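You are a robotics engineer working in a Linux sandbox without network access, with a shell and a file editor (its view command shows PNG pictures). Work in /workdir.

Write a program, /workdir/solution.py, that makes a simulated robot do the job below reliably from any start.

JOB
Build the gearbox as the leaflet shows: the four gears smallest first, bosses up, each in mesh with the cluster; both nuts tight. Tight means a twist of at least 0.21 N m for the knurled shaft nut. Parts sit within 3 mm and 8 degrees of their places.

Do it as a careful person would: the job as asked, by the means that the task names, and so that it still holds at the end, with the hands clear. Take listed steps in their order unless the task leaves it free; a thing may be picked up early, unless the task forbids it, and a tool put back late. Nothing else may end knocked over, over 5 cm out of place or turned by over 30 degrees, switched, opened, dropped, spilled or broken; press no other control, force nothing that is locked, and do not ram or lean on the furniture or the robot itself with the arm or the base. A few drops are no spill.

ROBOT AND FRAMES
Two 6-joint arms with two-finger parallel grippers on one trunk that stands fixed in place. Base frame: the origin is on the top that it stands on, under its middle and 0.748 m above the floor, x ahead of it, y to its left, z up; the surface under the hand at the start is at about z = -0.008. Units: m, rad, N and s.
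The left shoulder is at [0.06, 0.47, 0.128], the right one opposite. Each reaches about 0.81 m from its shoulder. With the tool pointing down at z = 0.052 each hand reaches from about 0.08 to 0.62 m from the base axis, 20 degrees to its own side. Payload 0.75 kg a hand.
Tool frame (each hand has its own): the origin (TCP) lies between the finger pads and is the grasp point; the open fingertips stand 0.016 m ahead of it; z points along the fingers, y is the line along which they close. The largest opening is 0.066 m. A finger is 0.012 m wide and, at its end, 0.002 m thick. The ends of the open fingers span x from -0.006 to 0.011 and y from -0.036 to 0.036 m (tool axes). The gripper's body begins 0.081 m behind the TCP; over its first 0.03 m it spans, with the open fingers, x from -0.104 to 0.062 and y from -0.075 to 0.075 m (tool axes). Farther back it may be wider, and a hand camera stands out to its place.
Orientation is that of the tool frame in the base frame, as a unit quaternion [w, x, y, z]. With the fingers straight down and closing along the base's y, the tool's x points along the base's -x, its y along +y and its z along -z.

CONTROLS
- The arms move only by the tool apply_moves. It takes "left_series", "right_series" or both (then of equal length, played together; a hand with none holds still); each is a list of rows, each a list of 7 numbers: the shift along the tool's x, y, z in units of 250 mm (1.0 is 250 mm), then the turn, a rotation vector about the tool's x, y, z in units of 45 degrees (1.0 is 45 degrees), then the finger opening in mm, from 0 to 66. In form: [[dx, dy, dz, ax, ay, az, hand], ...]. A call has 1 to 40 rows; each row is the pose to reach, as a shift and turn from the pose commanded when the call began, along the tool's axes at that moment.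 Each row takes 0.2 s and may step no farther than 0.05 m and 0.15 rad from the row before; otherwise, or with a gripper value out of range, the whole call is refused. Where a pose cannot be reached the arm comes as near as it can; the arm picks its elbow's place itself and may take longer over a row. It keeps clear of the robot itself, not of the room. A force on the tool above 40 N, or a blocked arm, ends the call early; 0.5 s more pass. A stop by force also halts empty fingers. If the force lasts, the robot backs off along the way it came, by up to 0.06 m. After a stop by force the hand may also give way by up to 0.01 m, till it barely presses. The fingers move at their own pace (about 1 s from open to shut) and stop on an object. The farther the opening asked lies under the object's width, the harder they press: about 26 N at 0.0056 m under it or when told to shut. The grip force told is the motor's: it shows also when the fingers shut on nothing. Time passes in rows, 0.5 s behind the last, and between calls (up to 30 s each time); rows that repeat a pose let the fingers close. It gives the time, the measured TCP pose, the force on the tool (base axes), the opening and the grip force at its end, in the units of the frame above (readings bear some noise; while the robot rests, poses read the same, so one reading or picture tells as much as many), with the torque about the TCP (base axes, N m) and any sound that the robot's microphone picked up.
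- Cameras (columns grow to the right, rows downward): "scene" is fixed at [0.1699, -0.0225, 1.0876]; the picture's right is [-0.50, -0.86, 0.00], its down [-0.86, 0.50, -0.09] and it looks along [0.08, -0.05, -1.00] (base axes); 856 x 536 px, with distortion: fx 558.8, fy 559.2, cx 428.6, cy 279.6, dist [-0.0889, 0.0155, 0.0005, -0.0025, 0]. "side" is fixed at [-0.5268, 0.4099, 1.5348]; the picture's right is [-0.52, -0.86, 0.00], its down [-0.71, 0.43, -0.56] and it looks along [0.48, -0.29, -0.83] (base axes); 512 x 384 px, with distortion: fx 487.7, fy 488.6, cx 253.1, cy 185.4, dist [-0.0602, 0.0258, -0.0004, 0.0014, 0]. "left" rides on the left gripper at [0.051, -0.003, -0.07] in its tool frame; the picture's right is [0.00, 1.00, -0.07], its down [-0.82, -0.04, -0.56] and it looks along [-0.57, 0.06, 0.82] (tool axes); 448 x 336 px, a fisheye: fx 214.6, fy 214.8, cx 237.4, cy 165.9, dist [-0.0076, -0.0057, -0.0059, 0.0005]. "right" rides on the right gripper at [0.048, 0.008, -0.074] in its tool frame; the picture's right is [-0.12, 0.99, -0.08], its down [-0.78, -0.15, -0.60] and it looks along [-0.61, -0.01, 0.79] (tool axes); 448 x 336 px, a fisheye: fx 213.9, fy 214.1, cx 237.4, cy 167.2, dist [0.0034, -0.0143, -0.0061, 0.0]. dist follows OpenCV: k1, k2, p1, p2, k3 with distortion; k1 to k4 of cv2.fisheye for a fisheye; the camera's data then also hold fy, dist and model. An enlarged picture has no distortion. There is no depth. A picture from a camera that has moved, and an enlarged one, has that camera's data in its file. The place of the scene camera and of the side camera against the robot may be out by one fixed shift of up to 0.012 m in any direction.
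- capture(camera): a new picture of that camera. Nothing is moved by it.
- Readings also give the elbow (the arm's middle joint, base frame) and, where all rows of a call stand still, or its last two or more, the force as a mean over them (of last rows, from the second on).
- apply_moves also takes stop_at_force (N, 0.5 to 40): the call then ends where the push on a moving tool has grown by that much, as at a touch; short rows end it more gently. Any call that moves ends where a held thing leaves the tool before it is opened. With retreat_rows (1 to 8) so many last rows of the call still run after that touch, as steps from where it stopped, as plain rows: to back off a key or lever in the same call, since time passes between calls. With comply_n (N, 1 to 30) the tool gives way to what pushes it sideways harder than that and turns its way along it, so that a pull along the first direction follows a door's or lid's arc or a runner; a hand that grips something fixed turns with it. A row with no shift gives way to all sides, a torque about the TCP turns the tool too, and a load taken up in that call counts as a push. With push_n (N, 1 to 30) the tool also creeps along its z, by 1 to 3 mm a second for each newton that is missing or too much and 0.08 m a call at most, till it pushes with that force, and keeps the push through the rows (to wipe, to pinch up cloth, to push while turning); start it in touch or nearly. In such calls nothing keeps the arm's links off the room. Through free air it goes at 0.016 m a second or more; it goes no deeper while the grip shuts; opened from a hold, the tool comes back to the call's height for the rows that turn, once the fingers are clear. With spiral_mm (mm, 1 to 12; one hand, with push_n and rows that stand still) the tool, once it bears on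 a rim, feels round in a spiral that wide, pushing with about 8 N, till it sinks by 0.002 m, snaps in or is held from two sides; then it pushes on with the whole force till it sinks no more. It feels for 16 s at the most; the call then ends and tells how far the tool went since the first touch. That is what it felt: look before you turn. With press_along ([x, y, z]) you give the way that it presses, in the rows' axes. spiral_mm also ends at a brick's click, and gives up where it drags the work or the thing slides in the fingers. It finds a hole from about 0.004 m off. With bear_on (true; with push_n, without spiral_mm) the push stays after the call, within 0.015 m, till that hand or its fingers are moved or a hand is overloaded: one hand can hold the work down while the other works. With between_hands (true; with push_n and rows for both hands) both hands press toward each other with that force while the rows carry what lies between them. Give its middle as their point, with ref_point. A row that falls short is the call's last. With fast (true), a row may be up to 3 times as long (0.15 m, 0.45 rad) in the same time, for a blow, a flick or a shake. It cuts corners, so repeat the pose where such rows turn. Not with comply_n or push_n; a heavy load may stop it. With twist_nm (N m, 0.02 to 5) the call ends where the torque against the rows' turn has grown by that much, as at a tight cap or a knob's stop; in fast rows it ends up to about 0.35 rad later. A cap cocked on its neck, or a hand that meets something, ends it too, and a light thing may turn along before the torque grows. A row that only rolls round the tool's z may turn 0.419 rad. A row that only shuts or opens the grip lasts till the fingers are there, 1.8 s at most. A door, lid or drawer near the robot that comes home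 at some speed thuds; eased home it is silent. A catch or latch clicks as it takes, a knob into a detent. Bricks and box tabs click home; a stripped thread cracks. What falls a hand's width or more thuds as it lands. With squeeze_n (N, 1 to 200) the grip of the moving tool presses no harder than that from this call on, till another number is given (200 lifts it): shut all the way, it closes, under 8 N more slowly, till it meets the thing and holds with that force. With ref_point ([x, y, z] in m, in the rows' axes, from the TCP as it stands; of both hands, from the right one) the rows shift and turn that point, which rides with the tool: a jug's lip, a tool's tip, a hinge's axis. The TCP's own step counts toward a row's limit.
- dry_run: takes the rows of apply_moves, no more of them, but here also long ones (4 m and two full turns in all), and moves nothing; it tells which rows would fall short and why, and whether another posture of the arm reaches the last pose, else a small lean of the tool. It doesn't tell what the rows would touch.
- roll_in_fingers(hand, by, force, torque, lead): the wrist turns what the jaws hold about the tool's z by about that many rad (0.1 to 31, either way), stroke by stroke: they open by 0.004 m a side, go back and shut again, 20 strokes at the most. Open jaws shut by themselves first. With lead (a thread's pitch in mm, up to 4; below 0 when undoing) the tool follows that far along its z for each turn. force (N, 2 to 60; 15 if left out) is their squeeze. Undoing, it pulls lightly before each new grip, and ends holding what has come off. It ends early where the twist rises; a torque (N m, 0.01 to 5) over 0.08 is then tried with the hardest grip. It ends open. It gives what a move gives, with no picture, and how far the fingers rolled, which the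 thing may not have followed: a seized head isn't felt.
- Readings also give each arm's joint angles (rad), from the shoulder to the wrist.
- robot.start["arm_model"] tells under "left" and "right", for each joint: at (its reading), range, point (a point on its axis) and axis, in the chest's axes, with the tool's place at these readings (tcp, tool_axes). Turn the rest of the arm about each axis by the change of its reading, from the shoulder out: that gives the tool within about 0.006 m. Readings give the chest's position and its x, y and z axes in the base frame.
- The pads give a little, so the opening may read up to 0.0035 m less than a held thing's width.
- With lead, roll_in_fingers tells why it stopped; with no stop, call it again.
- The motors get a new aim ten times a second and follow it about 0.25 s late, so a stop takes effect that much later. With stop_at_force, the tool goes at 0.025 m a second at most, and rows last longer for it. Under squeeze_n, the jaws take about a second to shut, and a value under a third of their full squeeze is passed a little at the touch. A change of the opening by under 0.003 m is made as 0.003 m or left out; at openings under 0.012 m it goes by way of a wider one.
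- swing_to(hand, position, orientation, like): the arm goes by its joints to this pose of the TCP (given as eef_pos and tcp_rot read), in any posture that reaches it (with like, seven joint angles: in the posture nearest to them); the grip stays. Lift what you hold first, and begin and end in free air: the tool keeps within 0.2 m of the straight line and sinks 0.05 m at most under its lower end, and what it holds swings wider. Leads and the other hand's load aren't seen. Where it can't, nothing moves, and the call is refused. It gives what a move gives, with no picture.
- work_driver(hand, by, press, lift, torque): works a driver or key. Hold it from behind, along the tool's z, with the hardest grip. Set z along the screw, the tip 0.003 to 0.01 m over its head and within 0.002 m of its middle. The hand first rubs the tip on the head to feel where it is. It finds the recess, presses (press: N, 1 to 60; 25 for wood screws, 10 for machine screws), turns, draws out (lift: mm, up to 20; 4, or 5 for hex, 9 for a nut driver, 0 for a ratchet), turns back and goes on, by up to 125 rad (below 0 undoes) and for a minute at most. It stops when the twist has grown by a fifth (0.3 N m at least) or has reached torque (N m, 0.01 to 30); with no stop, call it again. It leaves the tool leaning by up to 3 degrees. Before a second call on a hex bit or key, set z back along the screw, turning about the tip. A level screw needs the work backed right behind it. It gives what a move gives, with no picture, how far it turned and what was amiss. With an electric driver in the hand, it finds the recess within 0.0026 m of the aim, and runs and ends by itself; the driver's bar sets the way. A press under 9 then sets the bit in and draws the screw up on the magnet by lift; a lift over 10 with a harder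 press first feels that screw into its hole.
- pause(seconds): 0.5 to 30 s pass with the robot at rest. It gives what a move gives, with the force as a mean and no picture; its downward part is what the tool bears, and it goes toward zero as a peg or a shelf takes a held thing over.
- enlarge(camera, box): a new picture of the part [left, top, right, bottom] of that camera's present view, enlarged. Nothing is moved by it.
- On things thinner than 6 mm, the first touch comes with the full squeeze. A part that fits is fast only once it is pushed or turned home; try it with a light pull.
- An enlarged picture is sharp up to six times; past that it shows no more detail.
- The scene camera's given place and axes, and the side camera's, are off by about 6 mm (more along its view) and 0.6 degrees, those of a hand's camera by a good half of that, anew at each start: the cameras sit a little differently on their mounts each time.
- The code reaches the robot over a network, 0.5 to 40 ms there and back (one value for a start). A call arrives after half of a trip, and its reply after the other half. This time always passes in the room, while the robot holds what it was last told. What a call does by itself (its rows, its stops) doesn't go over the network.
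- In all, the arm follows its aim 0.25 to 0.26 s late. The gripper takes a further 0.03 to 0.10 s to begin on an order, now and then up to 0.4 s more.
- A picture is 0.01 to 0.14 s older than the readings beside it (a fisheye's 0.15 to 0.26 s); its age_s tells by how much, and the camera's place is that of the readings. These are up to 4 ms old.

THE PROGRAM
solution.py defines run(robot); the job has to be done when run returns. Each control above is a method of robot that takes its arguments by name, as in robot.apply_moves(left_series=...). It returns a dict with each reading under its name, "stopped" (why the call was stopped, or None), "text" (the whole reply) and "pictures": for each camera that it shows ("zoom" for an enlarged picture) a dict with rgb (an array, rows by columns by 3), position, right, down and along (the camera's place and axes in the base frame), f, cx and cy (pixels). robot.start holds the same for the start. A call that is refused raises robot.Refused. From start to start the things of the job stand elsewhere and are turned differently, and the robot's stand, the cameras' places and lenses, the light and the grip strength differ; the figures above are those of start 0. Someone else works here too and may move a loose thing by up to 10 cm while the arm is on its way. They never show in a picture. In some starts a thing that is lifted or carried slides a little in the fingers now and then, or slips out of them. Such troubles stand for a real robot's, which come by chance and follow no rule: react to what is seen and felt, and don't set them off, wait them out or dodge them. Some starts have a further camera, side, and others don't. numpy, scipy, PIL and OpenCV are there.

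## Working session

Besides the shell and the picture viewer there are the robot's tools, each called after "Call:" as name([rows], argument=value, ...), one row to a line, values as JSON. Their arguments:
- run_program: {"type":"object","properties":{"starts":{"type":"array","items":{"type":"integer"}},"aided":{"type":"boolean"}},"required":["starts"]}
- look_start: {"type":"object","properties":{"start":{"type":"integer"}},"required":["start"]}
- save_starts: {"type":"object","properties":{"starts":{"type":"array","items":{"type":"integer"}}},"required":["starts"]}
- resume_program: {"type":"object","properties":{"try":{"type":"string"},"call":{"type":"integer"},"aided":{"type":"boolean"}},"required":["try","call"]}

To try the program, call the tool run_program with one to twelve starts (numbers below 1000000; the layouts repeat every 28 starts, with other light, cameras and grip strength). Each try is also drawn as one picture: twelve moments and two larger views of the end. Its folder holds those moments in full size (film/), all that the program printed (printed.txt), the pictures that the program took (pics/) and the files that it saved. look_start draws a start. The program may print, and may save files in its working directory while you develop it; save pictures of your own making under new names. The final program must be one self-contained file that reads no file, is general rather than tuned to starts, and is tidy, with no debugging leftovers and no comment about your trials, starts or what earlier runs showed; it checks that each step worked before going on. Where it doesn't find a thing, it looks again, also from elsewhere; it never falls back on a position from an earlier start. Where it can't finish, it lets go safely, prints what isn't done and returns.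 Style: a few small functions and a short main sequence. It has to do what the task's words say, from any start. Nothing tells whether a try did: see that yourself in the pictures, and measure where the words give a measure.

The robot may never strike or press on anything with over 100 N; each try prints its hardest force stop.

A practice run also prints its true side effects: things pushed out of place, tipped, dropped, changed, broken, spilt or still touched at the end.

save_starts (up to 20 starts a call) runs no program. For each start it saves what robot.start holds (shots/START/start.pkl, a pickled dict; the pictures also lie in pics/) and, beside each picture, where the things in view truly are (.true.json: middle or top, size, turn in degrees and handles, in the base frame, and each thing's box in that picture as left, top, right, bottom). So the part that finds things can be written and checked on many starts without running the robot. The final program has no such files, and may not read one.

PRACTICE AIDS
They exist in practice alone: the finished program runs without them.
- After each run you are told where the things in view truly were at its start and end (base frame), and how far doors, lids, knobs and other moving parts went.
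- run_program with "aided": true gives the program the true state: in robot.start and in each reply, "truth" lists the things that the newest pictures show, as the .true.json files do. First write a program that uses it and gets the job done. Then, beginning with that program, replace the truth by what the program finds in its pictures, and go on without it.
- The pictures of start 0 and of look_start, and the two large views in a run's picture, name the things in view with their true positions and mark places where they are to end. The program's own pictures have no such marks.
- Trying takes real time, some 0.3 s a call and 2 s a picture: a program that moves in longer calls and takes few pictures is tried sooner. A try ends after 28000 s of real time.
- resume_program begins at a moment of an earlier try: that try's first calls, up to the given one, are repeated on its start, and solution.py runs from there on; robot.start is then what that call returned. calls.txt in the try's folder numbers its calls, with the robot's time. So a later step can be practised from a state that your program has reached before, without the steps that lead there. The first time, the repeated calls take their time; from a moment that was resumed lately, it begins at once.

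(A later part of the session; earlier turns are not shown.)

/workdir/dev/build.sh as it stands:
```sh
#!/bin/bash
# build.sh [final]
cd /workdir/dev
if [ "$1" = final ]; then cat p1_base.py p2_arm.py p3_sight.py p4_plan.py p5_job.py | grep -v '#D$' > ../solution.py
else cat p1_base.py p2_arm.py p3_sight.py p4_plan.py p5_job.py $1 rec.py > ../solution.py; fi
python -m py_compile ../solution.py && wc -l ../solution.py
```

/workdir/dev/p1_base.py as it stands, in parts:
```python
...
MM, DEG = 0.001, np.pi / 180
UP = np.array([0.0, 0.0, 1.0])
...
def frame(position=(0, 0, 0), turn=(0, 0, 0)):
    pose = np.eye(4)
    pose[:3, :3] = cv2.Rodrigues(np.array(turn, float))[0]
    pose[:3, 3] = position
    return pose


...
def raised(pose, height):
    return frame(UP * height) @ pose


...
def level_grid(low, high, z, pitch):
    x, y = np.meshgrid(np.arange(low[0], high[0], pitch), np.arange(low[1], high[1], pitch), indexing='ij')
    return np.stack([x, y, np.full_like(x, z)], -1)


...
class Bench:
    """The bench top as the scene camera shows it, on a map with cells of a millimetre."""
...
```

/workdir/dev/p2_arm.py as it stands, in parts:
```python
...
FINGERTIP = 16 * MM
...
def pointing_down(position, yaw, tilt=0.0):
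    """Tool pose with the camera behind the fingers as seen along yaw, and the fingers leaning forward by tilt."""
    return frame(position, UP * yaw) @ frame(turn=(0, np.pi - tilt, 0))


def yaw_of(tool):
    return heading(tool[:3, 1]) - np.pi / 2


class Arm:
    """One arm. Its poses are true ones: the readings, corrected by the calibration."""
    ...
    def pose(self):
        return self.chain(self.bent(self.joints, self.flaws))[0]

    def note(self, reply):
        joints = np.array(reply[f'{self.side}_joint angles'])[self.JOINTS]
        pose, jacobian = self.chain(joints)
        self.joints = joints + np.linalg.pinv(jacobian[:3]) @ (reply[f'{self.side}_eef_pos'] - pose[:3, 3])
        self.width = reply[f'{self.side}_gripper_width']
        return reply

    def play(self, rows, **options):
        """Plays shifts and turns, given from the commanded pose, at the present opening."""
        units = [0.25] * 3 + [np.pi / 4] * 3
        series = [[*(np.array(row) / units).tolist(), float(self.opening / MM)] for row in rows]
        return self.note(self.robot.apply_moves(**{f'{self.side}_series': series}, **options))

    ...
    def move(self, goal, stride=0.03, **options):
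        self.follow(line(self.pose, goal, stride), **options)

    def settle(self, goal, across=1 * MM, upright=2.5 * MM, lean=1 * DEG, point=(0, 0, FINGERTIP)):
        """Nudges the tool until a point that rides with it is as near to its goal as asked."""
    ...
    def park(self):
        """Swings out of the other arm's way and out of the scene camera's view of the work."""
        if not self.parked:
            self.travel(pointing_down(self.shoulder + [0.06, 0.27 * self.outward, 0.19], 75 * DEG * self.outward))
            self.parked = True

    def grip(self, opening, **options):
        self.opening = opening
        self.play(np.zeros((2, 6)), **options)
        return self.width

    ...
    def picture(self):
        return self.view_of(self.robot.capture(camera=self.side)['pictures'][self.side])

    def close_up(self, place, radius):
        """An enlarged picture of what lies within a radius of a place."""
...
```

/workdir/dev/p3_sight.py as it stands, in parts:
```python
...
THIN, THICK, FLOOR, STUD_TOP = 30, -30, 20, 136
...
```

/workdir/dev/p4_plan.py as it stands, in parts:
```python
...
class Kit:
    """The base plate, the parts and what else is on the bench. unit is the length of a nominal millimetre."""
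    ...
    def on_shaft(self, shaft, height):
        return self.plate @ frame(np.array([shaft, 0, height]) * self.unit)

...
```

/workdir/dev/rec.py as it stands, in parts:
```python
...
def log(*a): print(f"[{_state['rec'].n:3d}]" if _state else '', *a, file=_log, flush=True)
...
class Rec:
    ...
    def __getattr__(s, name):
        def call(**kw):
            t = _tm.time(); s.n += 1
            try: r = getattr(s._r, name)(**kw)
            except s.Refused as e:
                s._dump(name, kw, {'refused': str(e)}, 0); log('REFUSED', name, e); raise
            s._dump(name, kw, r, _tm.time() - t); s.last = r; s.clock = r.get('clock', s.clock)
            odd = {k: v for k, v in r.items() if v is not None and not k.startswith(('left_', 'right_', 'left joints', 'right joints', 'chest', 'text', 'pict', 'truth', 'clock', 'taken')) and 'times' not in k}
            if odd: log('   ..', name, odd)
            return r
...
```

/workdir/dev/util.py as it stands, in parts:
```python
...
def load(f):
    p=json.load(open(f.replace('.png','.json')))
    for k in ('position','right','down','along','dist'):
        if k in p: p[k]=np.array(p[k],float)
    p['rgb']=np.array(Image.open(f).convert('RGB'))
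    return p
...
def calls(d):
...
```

View /workdir/pics/a.png

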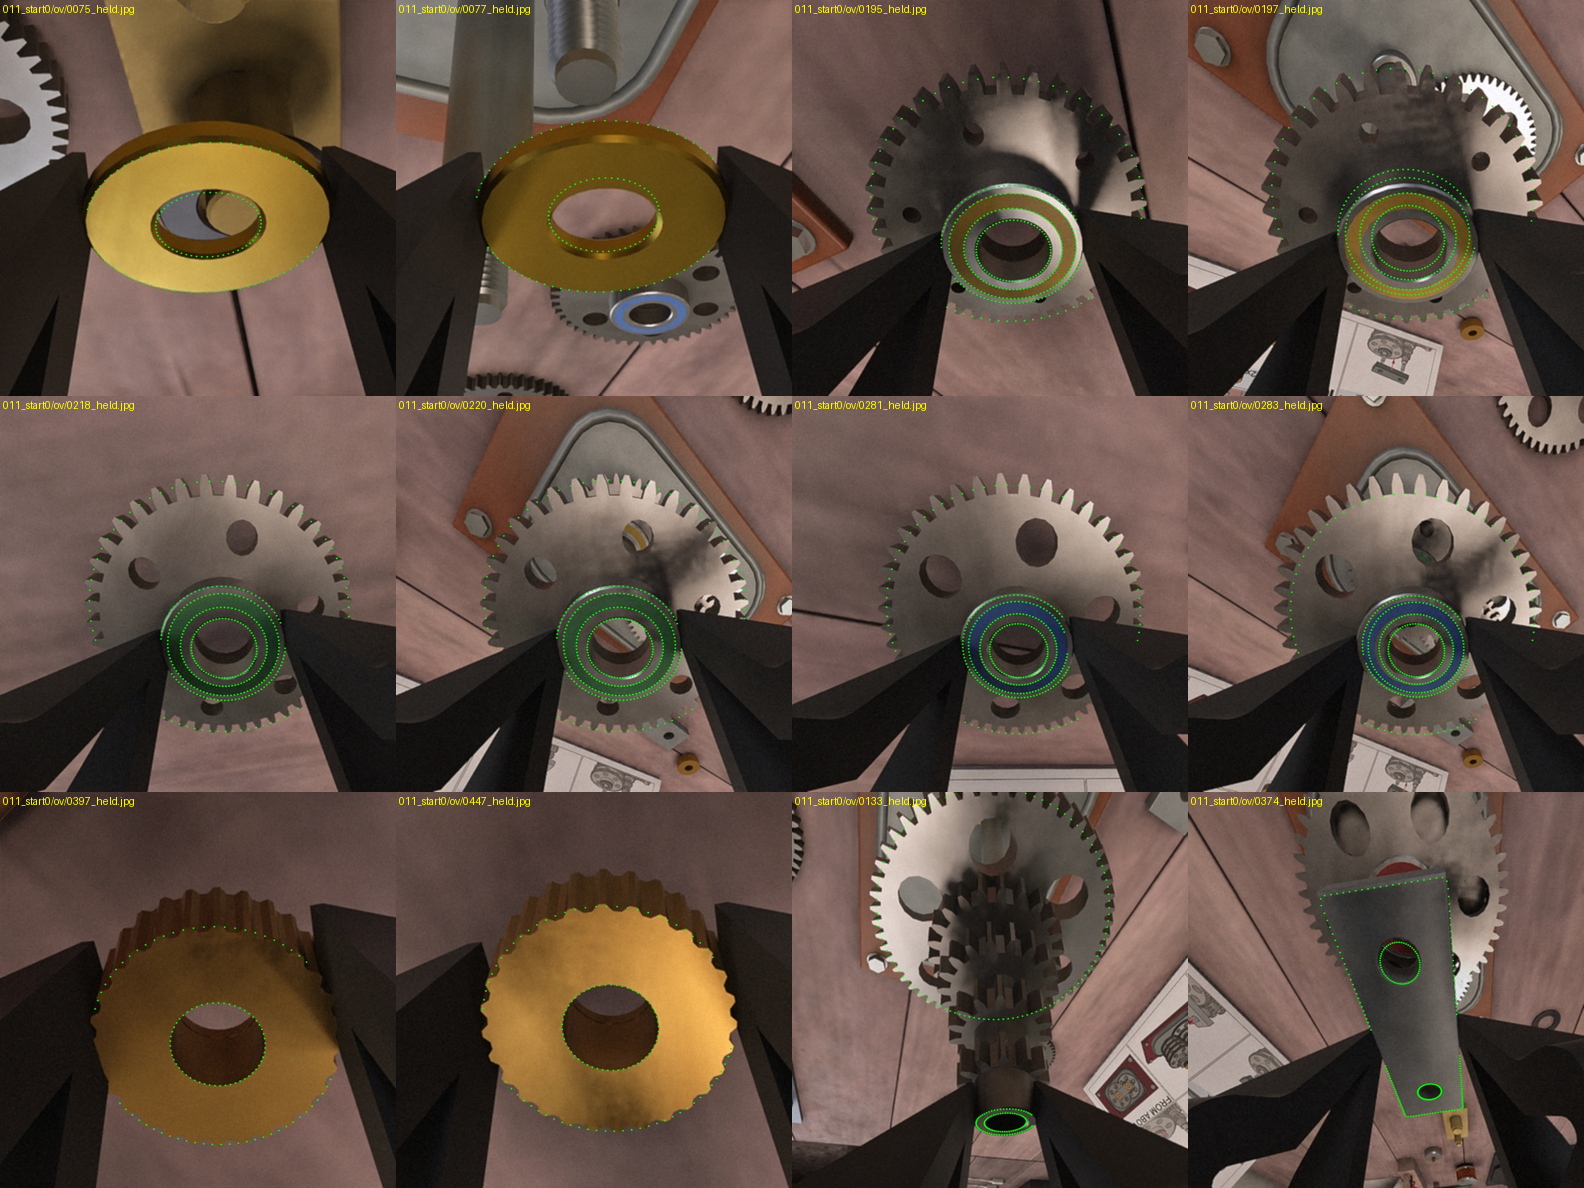

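```bash
cd /workdir/dev
sed -i "s/and 'times' not in k}/and 'times' not in k and not k.startswith(('stops so', 'stopped in'))}/" rec.py
cat > resume.py <<'E'

def restore(robot, folder, name):
    import pickle
    from PIL import Image
    folder = '/workdir/runs/' + folder
    first = pickle.load(open(folder + '/calls.pkl', 'rb'))[3]
    for c, p in first['pictures'].items():
        p['rgb'] = np.array(Image.open(f'{folder}/pics/000_{c}.png').convert('RGB'))
    now, robot.start = robot.start, first
    f = open(folder + '/state.pkl', 'rb')
    while True:
        n, nm, K, B, P, A = pickle.load(f)
        if nm == name: break
    bench = Bench(robot); bench.__dict__.update(B)
    arms = [Arm(robot, side, bench) for side in ('left', 'right')]
    kit = Kit(bench); kit.__dict__.update(K); kit.spots = level_grid(bench.LOW, bench.HIGH, bench.z, MM)[::3, ::3]
    for p, d in zip(kit.parts, P): p.__dict__.update({k: v for k, v in d.items() if k in ('pose', 'mounted')})
    now = robot.pause(seconds=0.5)
    for a, d in zip(arms, A):
        a.__dict__.update(d); a.note(now); a.opening = 0 if now[f'{a.side}_finger_force'] > 5 else a.width
        a.parked = abs(a.pose[1, 3]) > 0.65
    return kit, arms
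E
cat resume.py > x1.py; cat >> x1.py <<'E'

def run(robot):
    robot = Rec(robot)
    kit, arms = restore(robot, '011_start2', 'first nut')
    arm = arms[1]
    def show(tag):
        r = robot.last
        log(tag, 'q7 %.3f' % arm.joints[5], (inv(kit.on_shaft(THICK, 0)) @ arm.pose @ [0, 0, FINGERTIP, 1])[:3] / kit.unit, 'w %.1f' % (arm.width * 1e3), r['right_finger_force'], r['right_force'], r['right_ft_torque'], r['clock'])
    def roll(angle, step=0.4, **o):
        n = int(abs(angle) / step) + 1
        return arm.play([[0, 0, 0, 0, 0, angle * t / n] for t in range(1, n + 1)], **o)
    show('start')
    roll(2.2, twist_nm=0.15); show('first')
    z = 130.5
    for k in range(14):
        arm.grip(38 * MM)
        roll(-2.2 - arm.joints[5])
        arm.settle(pointing_down(kit.on_shaft(THICK, max(z, 123) + 3)[:3, 3] + UP * FINGERTIP, yaw_of(arm.pose)), across=1.2 * MM, upright=1.5 * MM)
        show('back')
        if k % 3 == 0: arm.close_up(kit.on_shaft(THICK, 130)[:3, 3], 0.03)
        arm.grip(0, squeeze_n=12); show('shut')
        r = roll(4.4, twist_nm=0.15); show('turned')
        z -= 1.05
        if r['stopped']: break
    for squeeze in (8, 12, 16, 200, 200):
        arm.grip(38 * MM)
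        roll(-0.5 - arm.joints[5]); show('back')
        arm.close_up(kit.on_shaft(THICK, 130)[:3, 3], 0.03)
        arm.grip(0, squeeze_n=squeeze); show('shut %d' % squeeze)
        for a in (.03, .03, .03, .06, .1, .1, .2, .2, .4):
            roll(a, 0.1); show('  step %.2f' % a)
    arm.grip(38 * MM); arm.move(raised(arm.pose, 0.04)); arm.park(); robot.capture(camera='scene')
E
./build.sh x1.py
```

```text
1195 ../solution.py
```

Call:
resume_program(try="011_start2", call=359)

```text
start 2: the program ran to its end; ended at 813 s after 114 calls; force stops 0; side effects: none; picture: runs/012_start2/film.png
truly, at the start (base frame, m): bronze washer middle [0.244, 0.324, 0.026], turned -86.0 degrees; spacer collar middle [0.409, 0.049, -0.003], turned 116.0 degrees; black shim middle [0.247, 0.279, 0.026], turned -87.0 degrees; stepped gear cluster middle [0.107, 0.175, 0.031], turned -6.0 degrees; smallest gear middle [0.108, -0.188, -0.001], turned -81.0 degrees; small gear middle [0.465, 0.273, -0.001], turned 39.0 degrees; large gear middle [0.397, -0.202, -0.001], turned -45.0 degrees; largest gear middle [0.402, -0.309, -0.001], turned 119.0 degrees; bearing bridge middle [0.417, -0.08, -0.004], turned -78.0 degrees; knurled shaft nut middle [0.454, -0.412, -0.003], turned -143.0 degrees; knurled shaft nut middle [0.304, -0.293, -0.003], turned 90.0 degrees; leaflet middle [0.599, -0.045, 0.124], turned -93.0 degrees; throttle slide middle [0.363, 0.459, 0.03], turned -62.0 degrees
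truly, at the end (base frame, m): bronze washer middle [0.277, 0.012, 0.013], turned -100.0 degrees; spacer collar middle [0.28, -0.044, 0.018], turned 125.0 degrees; black shim middle [0.284, -0.043, 0.095], turned -109.0 degrees; stepped gear cluster middle [0.277, 0.012, 0.054], turned 54.0 degrees; smallest gear middle [0.28, -0.044, 0.033], turned -127.0 degrees; small gear middle [0.28, -0.044, 0.049], turned 42.0 degrees; large gear middle [0.281, -0.045, 0.066], turned -36.0 degrees; largest gear middle [0.28, -0.044, 0.083], turned 161.0 degrees; bearing bridge middle [0.279, -0.016, 0.102], turned -88.0 degrees; knurled shaft nut middle [0.454, -0.412, -0.003], turned -143.0 degrees; knurled shaft nut middle [0.28, -0.044, 0.114], turned -52.0 degrees; slide spring middle [0.237, 0.637, 0.003], turned -122.0 degrees; orange air filter middle [0.268, 0.563, 0.015], turned -80.0 degrees; brass main jet middle [0.353, 0.61, 0.021], turned -87.0 degrees; float chamber lid middle [0.279, 0.941, -0.002], turned -87.0 degrees; silver pilot jet middle [0.356, 0.56, 0.023], turned -87.0 degrees
```

```bash
cd /workdir/runs/012_start2; cut -c1-200 log.txt
```

```text
[  1] start q7 0.054 [ -1.4   0.5 133.9] w 23.4 26.5 [8.3, 14.5, 14.0] [-0.34, 0.34, -0.07] 661.6
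[  2] first q7 2.236 [  1.3   0.2 133.2] w 23.2 25.9 [6.4, 10.7, 5.1] [-0.3, 0.34, -0.02] 663.3
[  6]    settle 2 [-0.4  1.  -0.3] [ 0.3 -0.   0.3]
[  6] back q7 -2.189 [ -1.1  -0.4 133.8] w 38.4 0.0 [-3.9, -11.3, -2.0] [-0.32, 0.17, 0.0] 669.1
[  8] shut q7 -2.187 [ -0.3  -0.5 134. ] w 25.2 10.0 [-6.5, -11.8, -0.5] [-0.25, -0.05, -0.02] 670.7
[  9] turned q7 2.199 [ -0.2  -0.4 133.2] w 25.2 10.4 [-1.2, -4.3, 1.4] [-0.34, 0.3, 0.0] 673.6
[ 11]    settle 0 [-0.8 -0.2 -0.8] [ 0.4  0.2 -0. ]
[ 11] back q7 -2.187 [  0.1  -0.8 133.3] w 38.2 0.1 [-7.5, -14.3, -5.2] [0.29, -0.21, 0.01] 677.6
[ 12] shut q7 -2.194 [ -0.3  -1.3 133.2] w 24.8 12.3 [2.6, 4.2, 5.4] [-0.34, 0.28, 0.01] 679.3
[ 13] turned q7 2.190 [  1.9   0.9 133. ] w 23.7 12.0 [-2.1, -4.2, -0.5] [-0.27, 0.23, -0.01] 682.2
[ 15]    settle 0 [-0.1 -0.9 -1.3] [ 0.4  0.2 -0. ]
[ 15] back q7 -2.185 [  0.9  -0.1 132.8] w 37.7 0.1 [-5.0, -11.0, -4.1] [0.31, -0.05, -0.02] 686.2
[ 16] shut q7 -2.197 [  0.1  -1.3 132.7] w 25.3 12.8 [-2.3, -4.6, -0.4] [-0.1, 0.13, -0.1] 687.9
[ 17] turned q7 2.190 [  0.5   0.  132.2] w 25.2 12.5 [-2.6, -4.7, -0.2] [-0.24, 0.3, 0.0] 690.8
[ 25]    settle 6 [-0.1 -0.6  0.4] [-0.   0.1 -0.1]
[ 25] back q7 -2.183 [  0.6  -0.2 130. ] w 38.2 0.0 [7.3, 14.3, -0.8] [-0.3, 0.15, 0.01] 700.0
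[ 27] shut q7 -2.182 [ -0.3  -0.8 130.1] w 24.4 10.0 [2.0, 1.8, -2.6] [0.39, -0.1, 0.06] 701.8
[ 28] turned q7 2.204 [  0.   -0.3 129.4] w 23.7 11.7 [7.1, 13.2, -0.2] [-0.38, 0.08, 0.05] 704.7
[ 30]    settle 0 [ 1.1 -0.2 -1.2] [ 0.1  0.1 -0. ]
[ 30] back q7 -2.183 [  0.3   1.1 130.6] w 37.7 0.2 [3.9, 8.0, -3.5] [-0.28, 0.1, -0.02] 708.7
[ 31] shut q7 -2.192 [ -0.1   0.6 130.5] w 25.3 12.5 [-2.5, -7.7, -5.0] [0.47, -0.1, 0.03] 710.2
[ 32] turned q7 2.194 [ -0.7  -0.6 130.2] w 25.3 12.5 [0.4, 0.2, -2.5] [0.23, -0.3, 0.08] 713.1
[ 35]    settle 1 [-0.8  0.8 -0.4] [-0.   0.1 -0.6]
[ 35] back q7 -2.201 [ -0.9  -0.8 128.7] w 38.2 0.1 [9.6, 18.1, 2.6] [-0.22, 0.09, -0.02] 718.0
[ 36] shut q7 -2.201 [ -0.2  -0.7 128.6] w 24.4 10.3 [7.6, 16.0, 1.3] [0.02, -0.13, -0.02] 720.1
[ 37] turned q7 2.175 [ -0.   -0.2 128. ] w 23.7 11.5 [-1.0, 1.2, -4.6] [-0.04, 0.05, 0.04] 723.0
[ 42]    settle 3 [ 0.2 -0.4 -1.1] [-0.2  0.2 -0.9]
[ 42] back q7 -2.189 [  0.5   0.2 128.3] w 37.7 0.0 [-2.9, -5.0, -3.7] [-0.31, 0.17, -0.05] 729.5
[ 44] shut q7 -2.192 [  0.   -1.  128.3] w 25.3 12.9 [0.9, 1.2, 0.1] [-0.44, -0.01, 0.03] 731.3
[ 45]    .. apply_moves {'stopped': 'stopped in row 5 (right hand): the torque grew by the amount asked; the commanded pose is now the measured one'}
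[ 45] turned q7 -0.944 [-12.1  -6.6 128.8] w 17.9 10.6 [0.7, 2.1, 5.1] [-0.31, 0.28, -0.13] 733.2
[ 47] back q7 -0.513 [ -9.7  -6.2 128.6] w 37.9 0.0 [-1.4, -2.7, -0.4] [-0.1, -0.1, 0.0] 735.2
[ 49] shut 8 q7 -0.510 [ -9.1  -0.7 128.5] w 21.6 7.5 [-6.4, -9.3, -0.1] [0.17, -0.02, 0.04] 737.9
[ 50]   step 0.03 q7 -0.485 [ -9.3  -0.5 128.5] w 21.3 6.6 [-8.0, -11.6, 0.7] [0.25, -0.31, 0.18] 738.6
[ 51]   step 0.03 q7 -0.447 [ -9.9  -0.1 128.6] w 20.9 8.2 [-6.8, -8.0, 0.1] [0.21, -0.14, 0.08] 740.0
[ 52]   step 0.03 q7 -0.431 [-10.2   0.  128.5] w 20.6 7.1 [-1.6, 2.9, 10.3] [0.14, -0.12, 0.3] 740.7
[ 53]   step 0.06 q7 -0.361 [-10.6   1.  128.4] w 20.3 5.6 [-4.7, -2.8, 5.2] [-0.38, 0.2, 0.09] 741.6
[ 54]   step 0.10 q7 -0.265 [-11.    1.6 128.5] w 20.0 7.0 [-7.4, -8.4, 2.7] [-0.36, 0.28, 0.1] 742.5
[ 55]   step 0.10 q7 -0.173 [-11.3   2.6 128.8] w 19.7 5.8 [-6.0, -7.0, 6.8] [0.35, -0.01, 0.27] 743.4
[ 56]   step 0.20 q7 0.026 [-12.4   5.8 128.8] w 16.9 7.4 [-3.0, 1.5, 14.1] [-0.66, 0.28, 0.23] 745.0
[ 57]   step 0.20 q7 0.222 [-12.6   9.1 128.7] w 14.1 7.0 [-10.4, -9.4, 10.5] [0.05, -0.16, 0.3] 746.6
[ 58]    .. apply_moves {'stopped': 'stopped in row 5 (right hand): the held thing left the tool; the commanded pose is now the measured one'}
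[ 58]   step 0.40 q7 0.627 [-10.1  15.5 129.2] w 2.9 8.3 [2.4, 3.9, 5.8] [0.29, -0.07, -0.06] 748.5
[ 60] back q7 -0.466 [-17.8  13.5 129.9] w 36.5 0.1 [2.8, 0.0, 11.0] [0.09, -0.05, -0.39] 751.1
[ 62] shut 12 q7 -0.504 [-19.3   1.5 129.8] w 0.0 19.8 [7.8, -1.6, 6.8] [0.23, -0.32, 0.01] 754.0
[ 63]   step 0.03 q7 -0.480 [-19.3   1.6 129.8] w 0.0 19.3 [3.7, -9.5, 1.1] [0.19, -0.37, 0.09] 754.7
[ 64]   step 0.03 q7 -0.452 [-19.3   1.9 129.8] w 0.0 19.3 [9.7, 1.5, 9.2] [0.33, -0.19, 0.06] 755.4
[ 65]   step 0.03 q7 -0.415 [-19.3   2.  129.8] w 0.0 18.7 [7.7, -3.8, 6.3] [0.36, -0.14, 0.04] 756.1
[ 66]   step 0.06 q7 -0.361 [-19.5   2.3 129.7] w 0.0 19.1 [5.8, -4.5, 4.8] [0.24, -0.29, 0.08] 756.8
[ 67]   step 0.10 q7 -0.260 [-19.5   2.9 129.7] w 0.0 19.5 [5.2, -4.6, 4.2] [0.25, -0.34, 0.09] 757.8
[ 68]   step 0.10 q7 -0.161 [-19.1   3.6 129.6] w 0.0 18.9 [1.7, -11.1, 1.0] [0.17, -0.37, 0.1] 758.6
[ 69]   step 0.20 q7 0.040 [-18.8   4.4 129.8] w 0.0 18.5 [-1.8, -16.4, -1.6] [0.2, -0.36, 0.08] 759.8
[ 70]   step 0.20 q7 0.236 [-18.6   6.2 129.9] w 0.0 19.3 [3.5, -5.7, 6.4] [0.29, -0.17, 0.08] 760.9
[ 71]   step 0.40 q7 0.644 [-17.9   9.5 129.9] w 0.0 19.3 [-4.8, -16.5, 1.3] [0.18, -0.3, 0.08] 762.5
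[ 73] back q7 -0.445 [-16.6  13.8 131.4] w 37.1 0.1 [-6.9, -18.8, 2.4] [0.3, -0.16, -0.32] 769.3
[ 75] shut 16 q7 -0.478 [-18.3   2.4 132.1] w 0.0 9.9 [-1.4, -17.7, -3.8] [0.21, -0.39, -0.01] 771.6
[ 76]   step 0.03 q7 -0.452 [-18.3   2.6 132.1] w 0.0 9.5 [-1.8, -19.4, -5.0] [0.28, -0.23, 0.05] 772.3
[ 77]   step 0.03 q7 -0.426 [-18.3   2.7 132.1] w 0.0 9.4 [2.2, -9.0, 0.7] [0.22, -0.45, 0.06] 773.1
[ 78]   step 0.03 q7 -0.396 [-18.3   2.9 132.1] w 0.0 9.8 [1.5, -11.9, -0.2] [0.2, -0.44, 0.05] 773.9
[ 79]   step 0.06 q7 -0.332 [-18.2   3.1 132.1] w 0.0 10.1 [1.9, -12.2, 1.4] [0.15, -0.44, 0.06] 774.6
[ 80]   step 0.10 q7 -0.234 [-18.    3.6 132.1] w 0.0 9.8 [5.4, -4.7, 4.3] [0.15, -0.45, 0.07] 775.5
[ 81]   step 0.10 q7 -0.131 [-17.9   4.4 132.2] w 0.0 9.4 [3.5, -10.4, 1.6] [0.28, -0.08, -0.01] 776.4
[ 82]   step 0.20 q7 0.070 [-16.8   6.2 131.9] w 0.0 9.8 [2.8, -7.0, 2.3] [-0.04, 0.0, -0.03] 777.7
[ 83]   step 0.20 q7 0.267 [-10.9  15.1 132.2] w 0.0 9.6 [-0.2, -1.5, 3.5] [-0.3, 0.18, 0.04] 778.8
[ 84]   step 0.40 q7 0.663 [-10.4  16.4 132.2] w 0.0 9.9 [-8.4, -17.2, -5.4] [0.29, -0.16, 0.04] 780.3
[ 86] back q7 -0.461 [-16.6  14.4 132.5] w 36.4 0.0 [-2.8, -10.1, 8.7] [0.22, -0.14, -0.45] 782.9
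[ 88] shut 200 q7 -0.497 [-18.2   1.6 132.5] w 0.0 18.5 [4.0, -8.7, 1.9] [-0.21, -0.18, -0.03] 784.2
[ 89]   step 0.03 q7 -0.469 [-18.2   1.8 132.5] w 0.0 18.6 [1.8, -14.7, -2.1] [0.28, -0.18, 0.01] 785.0
[ 90]   step 0.03 q7 -0.442 [-18.2   2.  132.5] w 0.0 18.0 [4.3, -8.0, 0.4] [0.23, -0.27, 0.04] 785.7
[ 91]   step 0.03 q7 -0.410 [-18.2   2.1 132.5] w 0.0 18.2 [1.2, -13.6, -1.4] [0.31, -0.18, 0.0] 786.4
[ 92]   step 0.06 q7 -0.349 [-17.9   2.6 132.3] w 0.0 18.9 [0.7, -13.6, -0.2] [0.27, -0.23, 0.02] 787.1
[ 93]   step 0.10 q7 -0.257 [-17.9   2.9 132.3] w 0.0 18.4 [2.2, -11.0, 1.4] [0.16, -0.46, 0.04] 788.0
[ 94]   step 0.10 q7 -0.157 [-17.9   3.6 132.5] w 0.0 18.8 [4.6, -5.6, 4.7] [0.11, -0.39, 0.07] 788.9
[ 95]   step 0.20 q7 0.051 [-17.8   4.5 132.4] w 0.0 18.5 [2.6, -11.5, 1.3] [0.3, -0.11, -0.01] 790.0
[ 96]   step 0.20 q7 0.250 [-11.3  14.4 132.4] w 0.0 18.0 [1.2, 1.0, 5.2] [-0.43, 0.12, 0.03] 791.1
[ 97]   step 0.40 q7 0.641 [ -9.3  16.1 132.3] w 0.0 18.3 [-4.2, -8.1, 0.1] [-0.13, -0.06, 0.03] 792.6
[ 99] back q7 -0.464 [-16.4  14.  132.7] w 36.5 0.1 [-5.5, -14.4, 7.8] [0.29, -0.18, -0.36] 795.0
[101] shut 200 q7 -0.489 [-18.    1.7 132.8] w 0.0 20.2 [2.4, -10.9, 2.8] [0.15, -0.34, 0.01] 796.3
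[102]   step 0.03 q7 -0.471 [-18.    1.8 132.8] w 0.0 20.2 [3.4, -11.3, 1.1] [0.29, -0.18, 0.05] 797.0
[103]   step 0.03 q7 -0.445 [-18.    1.9 132.8] w 0.0 20.4 [6.8, -2.5, 5.9] [0.23, -0.36, 0.05] 797.8
[104]   step 0.03 q7 -0.417 [-18.1   2.  132.7] w 0.0 20.0 [3.9, -5.8, 5.6] [0.14, -0.44, 0.08] 798.5
[105]   step 0.06 q7 -0.358 [-18.1   2.2 132.7] w 0.0 20.7 [6.1, -3.1, 6.4] [0.15, -0.45, 0.08] 799.2
[106]   step 0.10 q7 -0.251 [-17.9   2.8 132.6] w 0.0 20.3 [3.5, -7.4, 4.3] [0.2, -0.44, 0.1] 800.1
[107]   step 0.10 q7 -0.157 [-17.7   3.1 132.6] w 0.0 20.3 [6.1, -1.9, 7.8] [0.18, -0.49, 0.07] 801.0
[108]   step 0.20 q7 0.049 [-17.7   4.1 132.8] w 0.0 20.8 [1.0, -13.8, -0.6] [0.25, -0.32, 0.05] 802.1
[109]   step 0.20 q7 0.246 [-10.8  15.3 132.6] w 0.0 20.0 [-3.1, -8.4, 0.4] [-0.29, 0.12, 0.0] 803.2
[110]   step 0.40 q7 0.642 [ -9.2  16.2 132.7] w 0.0 21.2 [-1.7, -3.0, 2.0] [-0.37, 0.04, 0.03] 804.7
```

```bash
cd /workdir/dev; sed -n '1,3p;400,406p' ../runs/012_start2/calls.txt | cut -c1-150; cat resume.py > x1.py; cat >> x1.py <<'E'

def run(robot):
    robot = Rec(robot)
    kit, arms = restore(robot, '011_start2', 'first nut')
    arm = arms[1]
    def show(tag, look=False):
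        r = robot.last
        t = ''
        if look:
            q = robot.capture(camera='right')
            T = q['truth']['things'] if isinstance(q['truth'], dict) else q['truth']
            t = [{k: v for k, v in x.items() if k not in ('box', 'size', 'name', 'centre', 'boxes')} for x in T if 'nut' in x['name'] and x['centre'][2] > .05]
        log(tag, 'q7 %.3f' % arm.joints[5], (inv(kit.on_shaft(THICK, 0)) @ arm.pose @ [0, 0, FINGERTIP, 1])[:3] / kit.unit, 'w %.1f' % (arm.width * 1e3), r['right_finger_force'], r['right_ft_torque'][2], t)
    def roll(angle, step=0.4, **o):
        n = int(abs(angle) / step) + 1
        return arm.play([[0, 0, 0, 0, 0, angle * t / n] for t in range(1, n + 1)], **o)
    def centre(x):
        arm.grip(45 * MM); arm.slack = np.zeros(6)
        roll(-0.5 - arm.joints[5])
        arm.settle(pointing_down(kit.on_shaft(THICK, 125)[:3, 3] + UP * FINGERTIP, yaw_of(arm.pose)) @ frame((-x, 0, 0)), across=1 * MM, upright=1.5 * MM)
        arm.grip(0, squeeze_n=200); show('shut', True)
    centre(2.5 * MM)
    for k in range(14):
        roll(0.02); show('  step', k % 3 == 2)
    for tw in (0.2, 0.3, 0.4, 0.5, 0.7, 1.0):
        centre(2.5 * MM)
        roll(0.6, 0.02, twist_nm=tw); show('twist %.1f' % tw, True)
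    arm.grip(45 * MM); arm.move(raised(arm.pose, 0.04)); show('end', True)
E
./build.sh x1.py
```

```text
1 5.4 s apply_moves
2 10.7 s apply_moves
3 10.7 s enlarge
400 728.6 s apply_moves
401 729.5 s apply_moves
402 729.5 s enlarge
403 731.3 s apply_moves
404 733.2 s apply_moves
405 734.3 s apply_moves
406 735.2 s apply_moves
1191 ../solution.py
```

Call:
resume_program(try="012_start2", call=404, aided=true)

```text
start 2: the program ran to its end; ended at 839 s after 89 calls; force stops 0; side effects: none; picture: runs/013_start2/film.png
truly, at the start (base frame, m): bronze washer middle [0.244, 0.324, 0.026], turned -86.0 degrees; spacer collar middle [0.409, 0.049, -0.003], turned 116.0 degrees; black shim middle [0.247, 0.279, 0.026], turned -87.0 degrees; stepped gear cluster middle [0.107, 0.175, 0.031], turned -6.0 degrees; smallest gear middle [0.108, -0.188, -0.001], turned -81.0 degrees; small gear middle [0.465, 0.273, -0.001], turned 39.0 degrees; large gear middle [0.397, -0.202, -0.001], turned -45.0 degrees; largest gear middle [0.402, -0.309, -0.001], turned 119.0 degrees; bearing bridge middle [0.417, -0.08, -0.004], turned -78.0 degrees; knurled shaft nut middle [0.454, -0.412, -0.003], turned -143.0 degrees; knurled shaft nut middle [0.304, -0.293, -0.003], turned 90.0 degrees; leaflet middle [0.599, -0.045, 0.124], turned -93.0 degrees; throttle slide middle [0.363, 0.459, 0.03], turned -62.0 degrees
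truly, at the end (base frame, m): stepped gear cluster middle [0.277, 0.012, 0.054], turned 54.0 degrees; small gear middle [0.28, -0.044, 0.049], turned 42.0 degrees; large gear middle [0.281, -0.045, 0.066], turned -36.0 degrees; largest gear middle [0.28, -0.044, 0.083], turned 161.0 degrees; bearing bridge middle [0.279, -0.016, 0.102], turned -87.0 degrees; knurled shaft nut middle [0.454, -0.412, -0.003], turned -143.0 degrees; knurled shaft nut middle [0.28, -0.044, 0.114], turned -64.0 degrees; leaflet middle [0.599, -0.045, 0.124], turned -93.0 degrees; slide spring middle [0.237, 0.637, 0.003], turned -122.0 degrees; orange air filter middle [0.268, 0.563, 0.015], turned -80.0 degrees; brass main jet middle [0.353, 0.61, 0.021], turned -87.0 degrees; float chamber lid middle [0.279, 0.941, -0.002], turned -87.0 degrees; silver pilot jet middle [0.356, 0.56, 0.023], turned -87.0 degrees; red fibre gasket middle [0.219, 1.027, 0.018], turned -87.0 degrees; red choke plunger middle [0.359, 0.509, 0.026], turned -87.0 degrees; knurled tower cap middle [0.248, 0.46, 0.006], turned -110.0 degrees
```

```bash
cd /workdir/runs/013_start2; cut -c1-200 log.txt
```

```text
[  5]    settle 2 [ 0.3 -0.4  1.1] [ 0.1 -0.3 -0.1]
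[  7] shut q7 -0.496 [  4.1  -1.  123.7] w 29.5 26.2 -0.11 [{'yaw': -44.0, 'tilt': 0, 'foot_top_z': [0.108, 0.121]}]
[  8]   step q7 -0.483 [  4.1  -1.1 123.7] w 29.5 25.9 0.01 
[  9]   step q7 -0.464 [  4.   -1.2 123.7] w 29.5 26.0 0.1 
[ 11]   step q7 -0.454 [  4.   -1.2 123.7] w 29.5 26.2 0.22 [{'yaw': -44.0, 'tilt': 0, 'foot_top_z': [0.108, 0.121]}]
[ 12]   step q7 -0.436 [  4.3  -0.6 123.7] w 29.5 25.6 0.3 
[ 13]   step q7 -0.419 [  4.9   0.3 123.7] w 29.4 26.1 0.28 
[ 15]   step q7 -0.401 [  5.2   0.2 123.7] w 29.5 26.5 0.37 [{'yaw': -44.0, 'tilt': 0, 'foot_top_z': [0.108, 0.121]}]
[ 16]   step q7 -0.386 [  5.5   0.2 123.6] w 29.5 26.1 0.39 
[ 17]   step q7 -0.365 [  5.4   0.1 123.8] w 30.0 26.2 0.45 
[ 19]   step q7 -0.349 [  5.6  -0.  123.7] w 30.0 25.9 0.44 [{'yaw': -44.0, 'tilt': 0, 'foot_top_z': [0.108, 0.121]}]
[ 20]   step q7 -0.330 [  5.8  -0.1 123.7] w 30.2 25.7 0.51 
[ 21]   step q7 -0.318 [  6.5  -0.2 123.4] w 30.5 26.4 0.6 
[ 23]   step q7 -0.302 [  6.6  -0.2 123.3] w 30.7 25.8 0.67 [{'yaw': -44.0, 'tilt': 0, 'foot_top_z': [0.108, 0.121]}]
[ 24]   step q7 -0.286 [  6.6  -0.2 123.3] w 30.9 26.2 0.78 
[ 25]   step q7 -0.271 [  6.7  -0.3 123.3] w 31.2 25.9 0.73 
[ 33]    settle 6 [0.6 0.8 0.8] [ 0.3 -0.   0.3]
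[ 35] shut q7 -0.483 [  1.7  -0.4 125.9] w 25.1 26.2 0.03 [{'yaw': -44.0, 'tilt': 0, 'foot_top_z': [0.108, 0.121]}]
[ 37] twist 0.2 q7 0.094 [  1.1  -1.4 126.1] w 23.2 26.2 0.28 [{'yaw': -51.0, 'tilt': 0, 'foot_top_z': [0.108, 0.121]}]
[ 46]    settle 7 [ 0.2 -0.4 -1.3] [-0.3 -0.  -0. ]
[ 48] shut q7 -0.489 [  4.1  -0.3 126.8] w 24.6 26.2 -0.01 [{'yaw': -51.0, 'tilt': 0, 'foot_top_z': [0.108, 0.121]}]
[ 50] twist 0.3 q7 0.105 [  3.6  -2.5 126.6] w 23.5 25.6 0.01 [{'yaw': -55.0, 'tilt': 0, 'foot_top_z': [0.108, 0.121]}]
[ 56]    settle 4 [0.6 0.7 1.2] [ 0.1  0.1 -0.4]
[ 58] shut q7 -0.494 [  0.1  -0.7 124. ] w 29.3 26.1 -0.03 [{'yaw': -55.0, 'tilt': 0, 'foot_top_z': [0.107, 0.121]}]
[ 59]    .. apply_moves {'stopped': 'stopped in row 13 (right hand): the torque grew by the amount asked; the commanded pose is now the measured one'}
[ 60] twist 0.4 q7 -0.328 [  0.8   0.4 124.3] w 30.2 25.9 0.33 [{'yaw': -55.0, 'tilt': 0, 'foot_top_z': [0.107, 0.121]}]
[ 66]    settle 4 [ 0.3 -0.3 -1.1] [-0.   0.1  0. ]
[ 68] shut q7 -0.483 [  2.5  -0.1 126.2] w 24.4 25.4 0.05 [{'yaw': -55.0, 'tilt': 0, 'foot_top_z': [0.108, 0.121]}]
[ 70] twist 0.5 q7 0.119 [  2.3  -1.8 126.4] w 23.8 26.2 -0.06 [{'yaw': -57.0, 'tilt': 0, 'foot_top_z': [0.108, 0.121]}]
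[ 74]    settle 2 [ 0.1 -0.3  0.3] [-0.  -0.2 -0.4]
[ 76] shut q7 -0.503 [  1.9  -0.6 124. ] w 29.3 26.3 -0.07 [{'yaw': -58.0, 'tilt': 0, 'foot_top_z': [0.107, 0.121]}]
[ 77]    .. apply_moves {'stopped': 'stopped in row 18 (right hand): the torque grew by the amount asked; the commanded pose is now the measured one'}
[ 78] twist 0.7 q7 -0.265 [  0.5  -0.3 123.1] w 31.4 25.8 0.23 [{'yaw': -57.0, 'tilt': 0, 'foot_top_z': [0.107, 0.121]}]
[ 82]    settle 2 [ 0.6 -0.1  1.2] [ 0.1  0.  -0.2]
[ 84] shut q7 -0.485 [  3.   -0.3 124.7] w 29.3 26.0 -0.07 [{'yaw': -57.0, 'tilt': 0, 'foot_top_z': [0.107, 0.121]}]
[ 86] twist 1.0 q7 0.105 [  2.7  -2.3 125.5] w 24.6 26.0 0.11 [{'yaw': -64.0, 'tilt': 0, 'foot_top_z': [0.108, 0.121]}]
[ 89] end q7 0.106 [  2.9  -0.4 161.1] w 44.7 0.0 -0.02 [{'yaw': -64.0, 'tilt': 0, 'foot_top_z': [0.108, 0.121]}]
```

```bash
cd /workdir/dev; cat resume.py > x1.py; cat >> x1.py <<'E'

def run(robot):
    robot = Rec(robot)
    kit, arms = restore(robot, '011_start2', 'first nut')
    arm = arms[1]
    def state():
        q = robot.last
        T = q['truth']['things'] if isinstance(q['truth'], dict) else q['truth']
        y = [x['yaw'] for x in T if 'nut' in x['name'] and x['centre'][2] > .05]
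        return [arm.joints[5] / DEG, *((inv(kit.on_shaft(THICK, 0)) @ arm.pose @ [0, 0, FINGERTIP, 1])[:3] / kit.unit), arm.width * 1e3, q['right_ft_torque'][2] * 100, y[0] if y else 999]
    def roll(angle, step=0.4, **o):
        n = int(abs(angle) / step) + 1
        return arm.play([[0, 0, 0, 0, 0, angle * t / n] for t in range(1, n + 1)], **o)
    def centre(x, z):
        arm.grip(45 * MM); arm.slack = np.zeros(6)
        roll(-0.5 - arm.joints[5])
        arm.settle(pointing_down(kit.on_shaft(THICK, z)[:3, 3] + UP * FINGERTIP, yaw_of(arm.pose)) @ frame((-x, 0, 0)), across=1 * MM, upright=1 * MM)
        arm.grip(0, squeeze_n=200); arm.picture()
    def series(tag, step, n):
        S = [state()]
        for k in range(n):
            roll(step); S.append(state())
        log(tag); log(np.array2string(np.array(S).T, precision=0, max_line_width=250).replace('.', ''))
    centre(2.5 * MM, 127); series('undo', -0.05, 14); series('do', 0.03, 36)
    for x in (0, 2.5, 5, 2.5):
        centre(x * MM, 127); series('x %.1f' % x, 0.03, 24)
    centre(2.5 * MM, 127); series('undo', -0.03, 30)
    arm.grip(45 * MM); arm.move(raised(arm.pose, 0.04))
E
./build.sh x1.py
```

```text
1191 ../solution.py
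```

Call:
resume_program(try="012_start2", call=404, aided=true)

```text
start 2: the program crashed; ended at 749 s after 17 calls; force stops 0; side effects: gb nut is still touched; picture: runs/014_start2/film.png
truly, at the start (base frame, m): bronze washer middle [0.244, 0.324, 0.026], turned -86.0 degrees; spacer collar middle [0.409, 0.049, -0.003], turned 116.0 degrees; black shim middle [0.247, 0.279, 0.026], turned -87.0 degrees; stepped gear cluster middle [0.107, 0.175, 0.031], turned -6.0 degrees; smallest gear middle [0.108, -0.188, -0.001], turned -81.0 degrees; small gear middle [0.465, 0.273, -0.001], turned 39.0 degrees; large gear middle [0.397, -0.202, -0.001], turned -45.0 degrees; largest gear middle [0.402, -0.309, -0.001], turned 119.0 degrees; bearing bridge middle [0.417, -0.08, -0.004], turned -78.0 degrees; knurled shaft nut middle [0.454, -0.412, -0.003], turned -143.0 degrees; knurled shaft nut middle [0.304, -0.293, -0.003], turned 90.0 degrees; leaflet middle [0.599, -0.045, 0.124], turned -93.0 degrees; throttle slide middle [0.363, 0.459, 0.03], turned -62.0 degrees
truly, at the end (base frame, m): black shim middle [0.284, -0.043, 0.095], turned -108.0 degrees; stepped gear cluster middle [0.277, 0.012, 0.054], turned 54.0 degrees; small gear middle [0.28, -0.044, 0.049], turned 42.0 degrees; large gear middle [0.281, -0.045, 0.066], turned -36.0 degrees; largest gear middle [0.28, -0.044, 0.083], turned 161.0 degrees; bearing bridge middle [0.278, -0.016, 0.102], turned -87.0 degrees; knurled shaft nut middle [0.454, -0.412, -0.003], turned -143.0 degrees; knurled shaft nut middle [0.28, -0.044, 0.114], turned -45.0 degrees; leaflet middle [0.599, -0.045, 0.124], turned -93.0 degrees; slide spring middle [0.237, 0.637, 0.003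], turned -122.0 degrees; orange air filter middle [0.268, 0.563, 0.015], turned -80.0 degrees; brass main jet middle [0.353, 0.61, 0.021], turned -87.0 degrees; float chamber lid middle [0.279, 0.941, -0.002], turned -87.0 degrees; silver pilot jet middle [0.356, 0.56, 0.023], turned -87.0 degrees; red fibre gasket middle [0.219, 1.027, 0.018], turned -87.0 degrees; red choke plunger middle [0.359, 0.509, 0.026], turned -87.0 degrees
Traceback (most recent call last):
  File "solution.py", line 1150, in run
    centre(2.5 * MM, 127); series('undo', -0.05, 14); series('do', 0.03, 36)
                           ~~~~~~^^^^^^^^^^^^^^^^^^^
  File "solution.py", line 1146, in series
    S = [state()]
         ~~~~~^^
  File "solution.py", line 1136, in state
    return [arm.joints[5] / DEG, *((inv(kit.on_shaft(THICK, 0)) @ arm.pose @ [0, 0, FINGERTIP, 1])[:3] / kit.unit), arm.width * 1e3, q['right_ft_torque'][2] * 100, y[0] if y else 999]
                                                                                                                                     ~^^^^^^^^^^^^^^^^^^^
KeyError: 'right_ft_torque'
```

```bash
cd /workdir/runs/014_start2; cut -c1-250 log.txt
```

```text
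[ 15]    settle 11 [-0.6 -0.7 -1.3] [-0.2  0.2 -0. ]
```

```bash
cd /workdir/dev; sed -i 's/arm.grip(0, squeeze_n=200); arm.picture()/arm.picture(); arm.grip(0, squeeze_n=200)/' x1.py; ./build.sh x1.py
```

```text
1191 ../solution.py
```

Call:
resume_program(try="012_start2", call=404, aided=true)

```text
start 2: the program ran to its end; ended at 916 s after 240 calls; force stops 0; side effects: none; picture: runs/015_start2/film.png
truly, at the start (base frame, m): bronze washer middle [0.244, 0.324, 0.026], turned -86.0 degrees; spacer collar middle [0.409, 0.049, -0.003], turned 116.0 degrees; black shim middle [0.247, 0.279, 0.026], turned -87.0 degrees; stepped gear cluster middle [0.107, 0.175, 0.031], turned -6.0 degrees; smallest gear middle [0.108, -0.188, -0.001], turned -81.0 degrees; small gear middle [0.465, 0.273, -0.001], turned 39.0 degrees; large gear middle [0.397, -0.202, -0.001], turned -45.0 degrees; largest gear middle [0.402, -0.309, -0.001], turned 119.0 degrees; bearing bridge middle [0.417, -0.08, -0.004], turned -78.0 degrees; knurled shaft nut middle [0.454, -0.412, -0.003], turned -143.0 degrees; knurled shaft nut middle [0.304, -0.293, -0.003], turned 90.0 degrees; leaflet middle [0.599, -0.045, 0.124], turned -93.0 degrees; throttle slide middle [0.363, 0.459, 0.03], turned -62.0 degrees
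truly, at the end (base frame, m): black shim middle [0.284, -0.043, 0.095], turned -107.0 degrees; stepped gear cluster middle [0.277, 0.012, 0.054], turned 54.0 degrees; small gear middle [0.28, -0.044, 0.049], turned 42.0 degrees; large gear middle [0.281, -0.045, 0.066], turned -36.0 degrees; largest gear middle [0.28, -0.044, 0.083], turned 161.0 degrees; bearing bridge middle [0.278, -0.016, 0.102], turned -87.0 degrees; knurled shaft nut middle [0.454, -0.412, -0.003], turned -143.0 degrees; knurled shaft nut middle [0.28, -0.044, 0.114], turned -77.0 degrees; leaflet middle [0.599, -0.045, 0.124], turned -93.0 degrees; slide spring middle [0.237, 0.637, 0.003], turned -122.0 degrees; orange air filter middle [0.268, 0.563, 0.015], turned -80.0 degrees; brass main jet middle [0.353, 0.61, 0.021], turned -87.0 degrees; float chamber lid middle [0.279, 0.941, -0.002], turned -87.0 degrees; silver pilot jet middle [0.356, 0.56, 0.023], turned -87.0 degrees; red fibre gasket middle [0.219, 1.027, 0.018], turned -87.0 degrees; red choke plunger middle [0.359, 0.509, 0.026], turned -87.0 degrees
```

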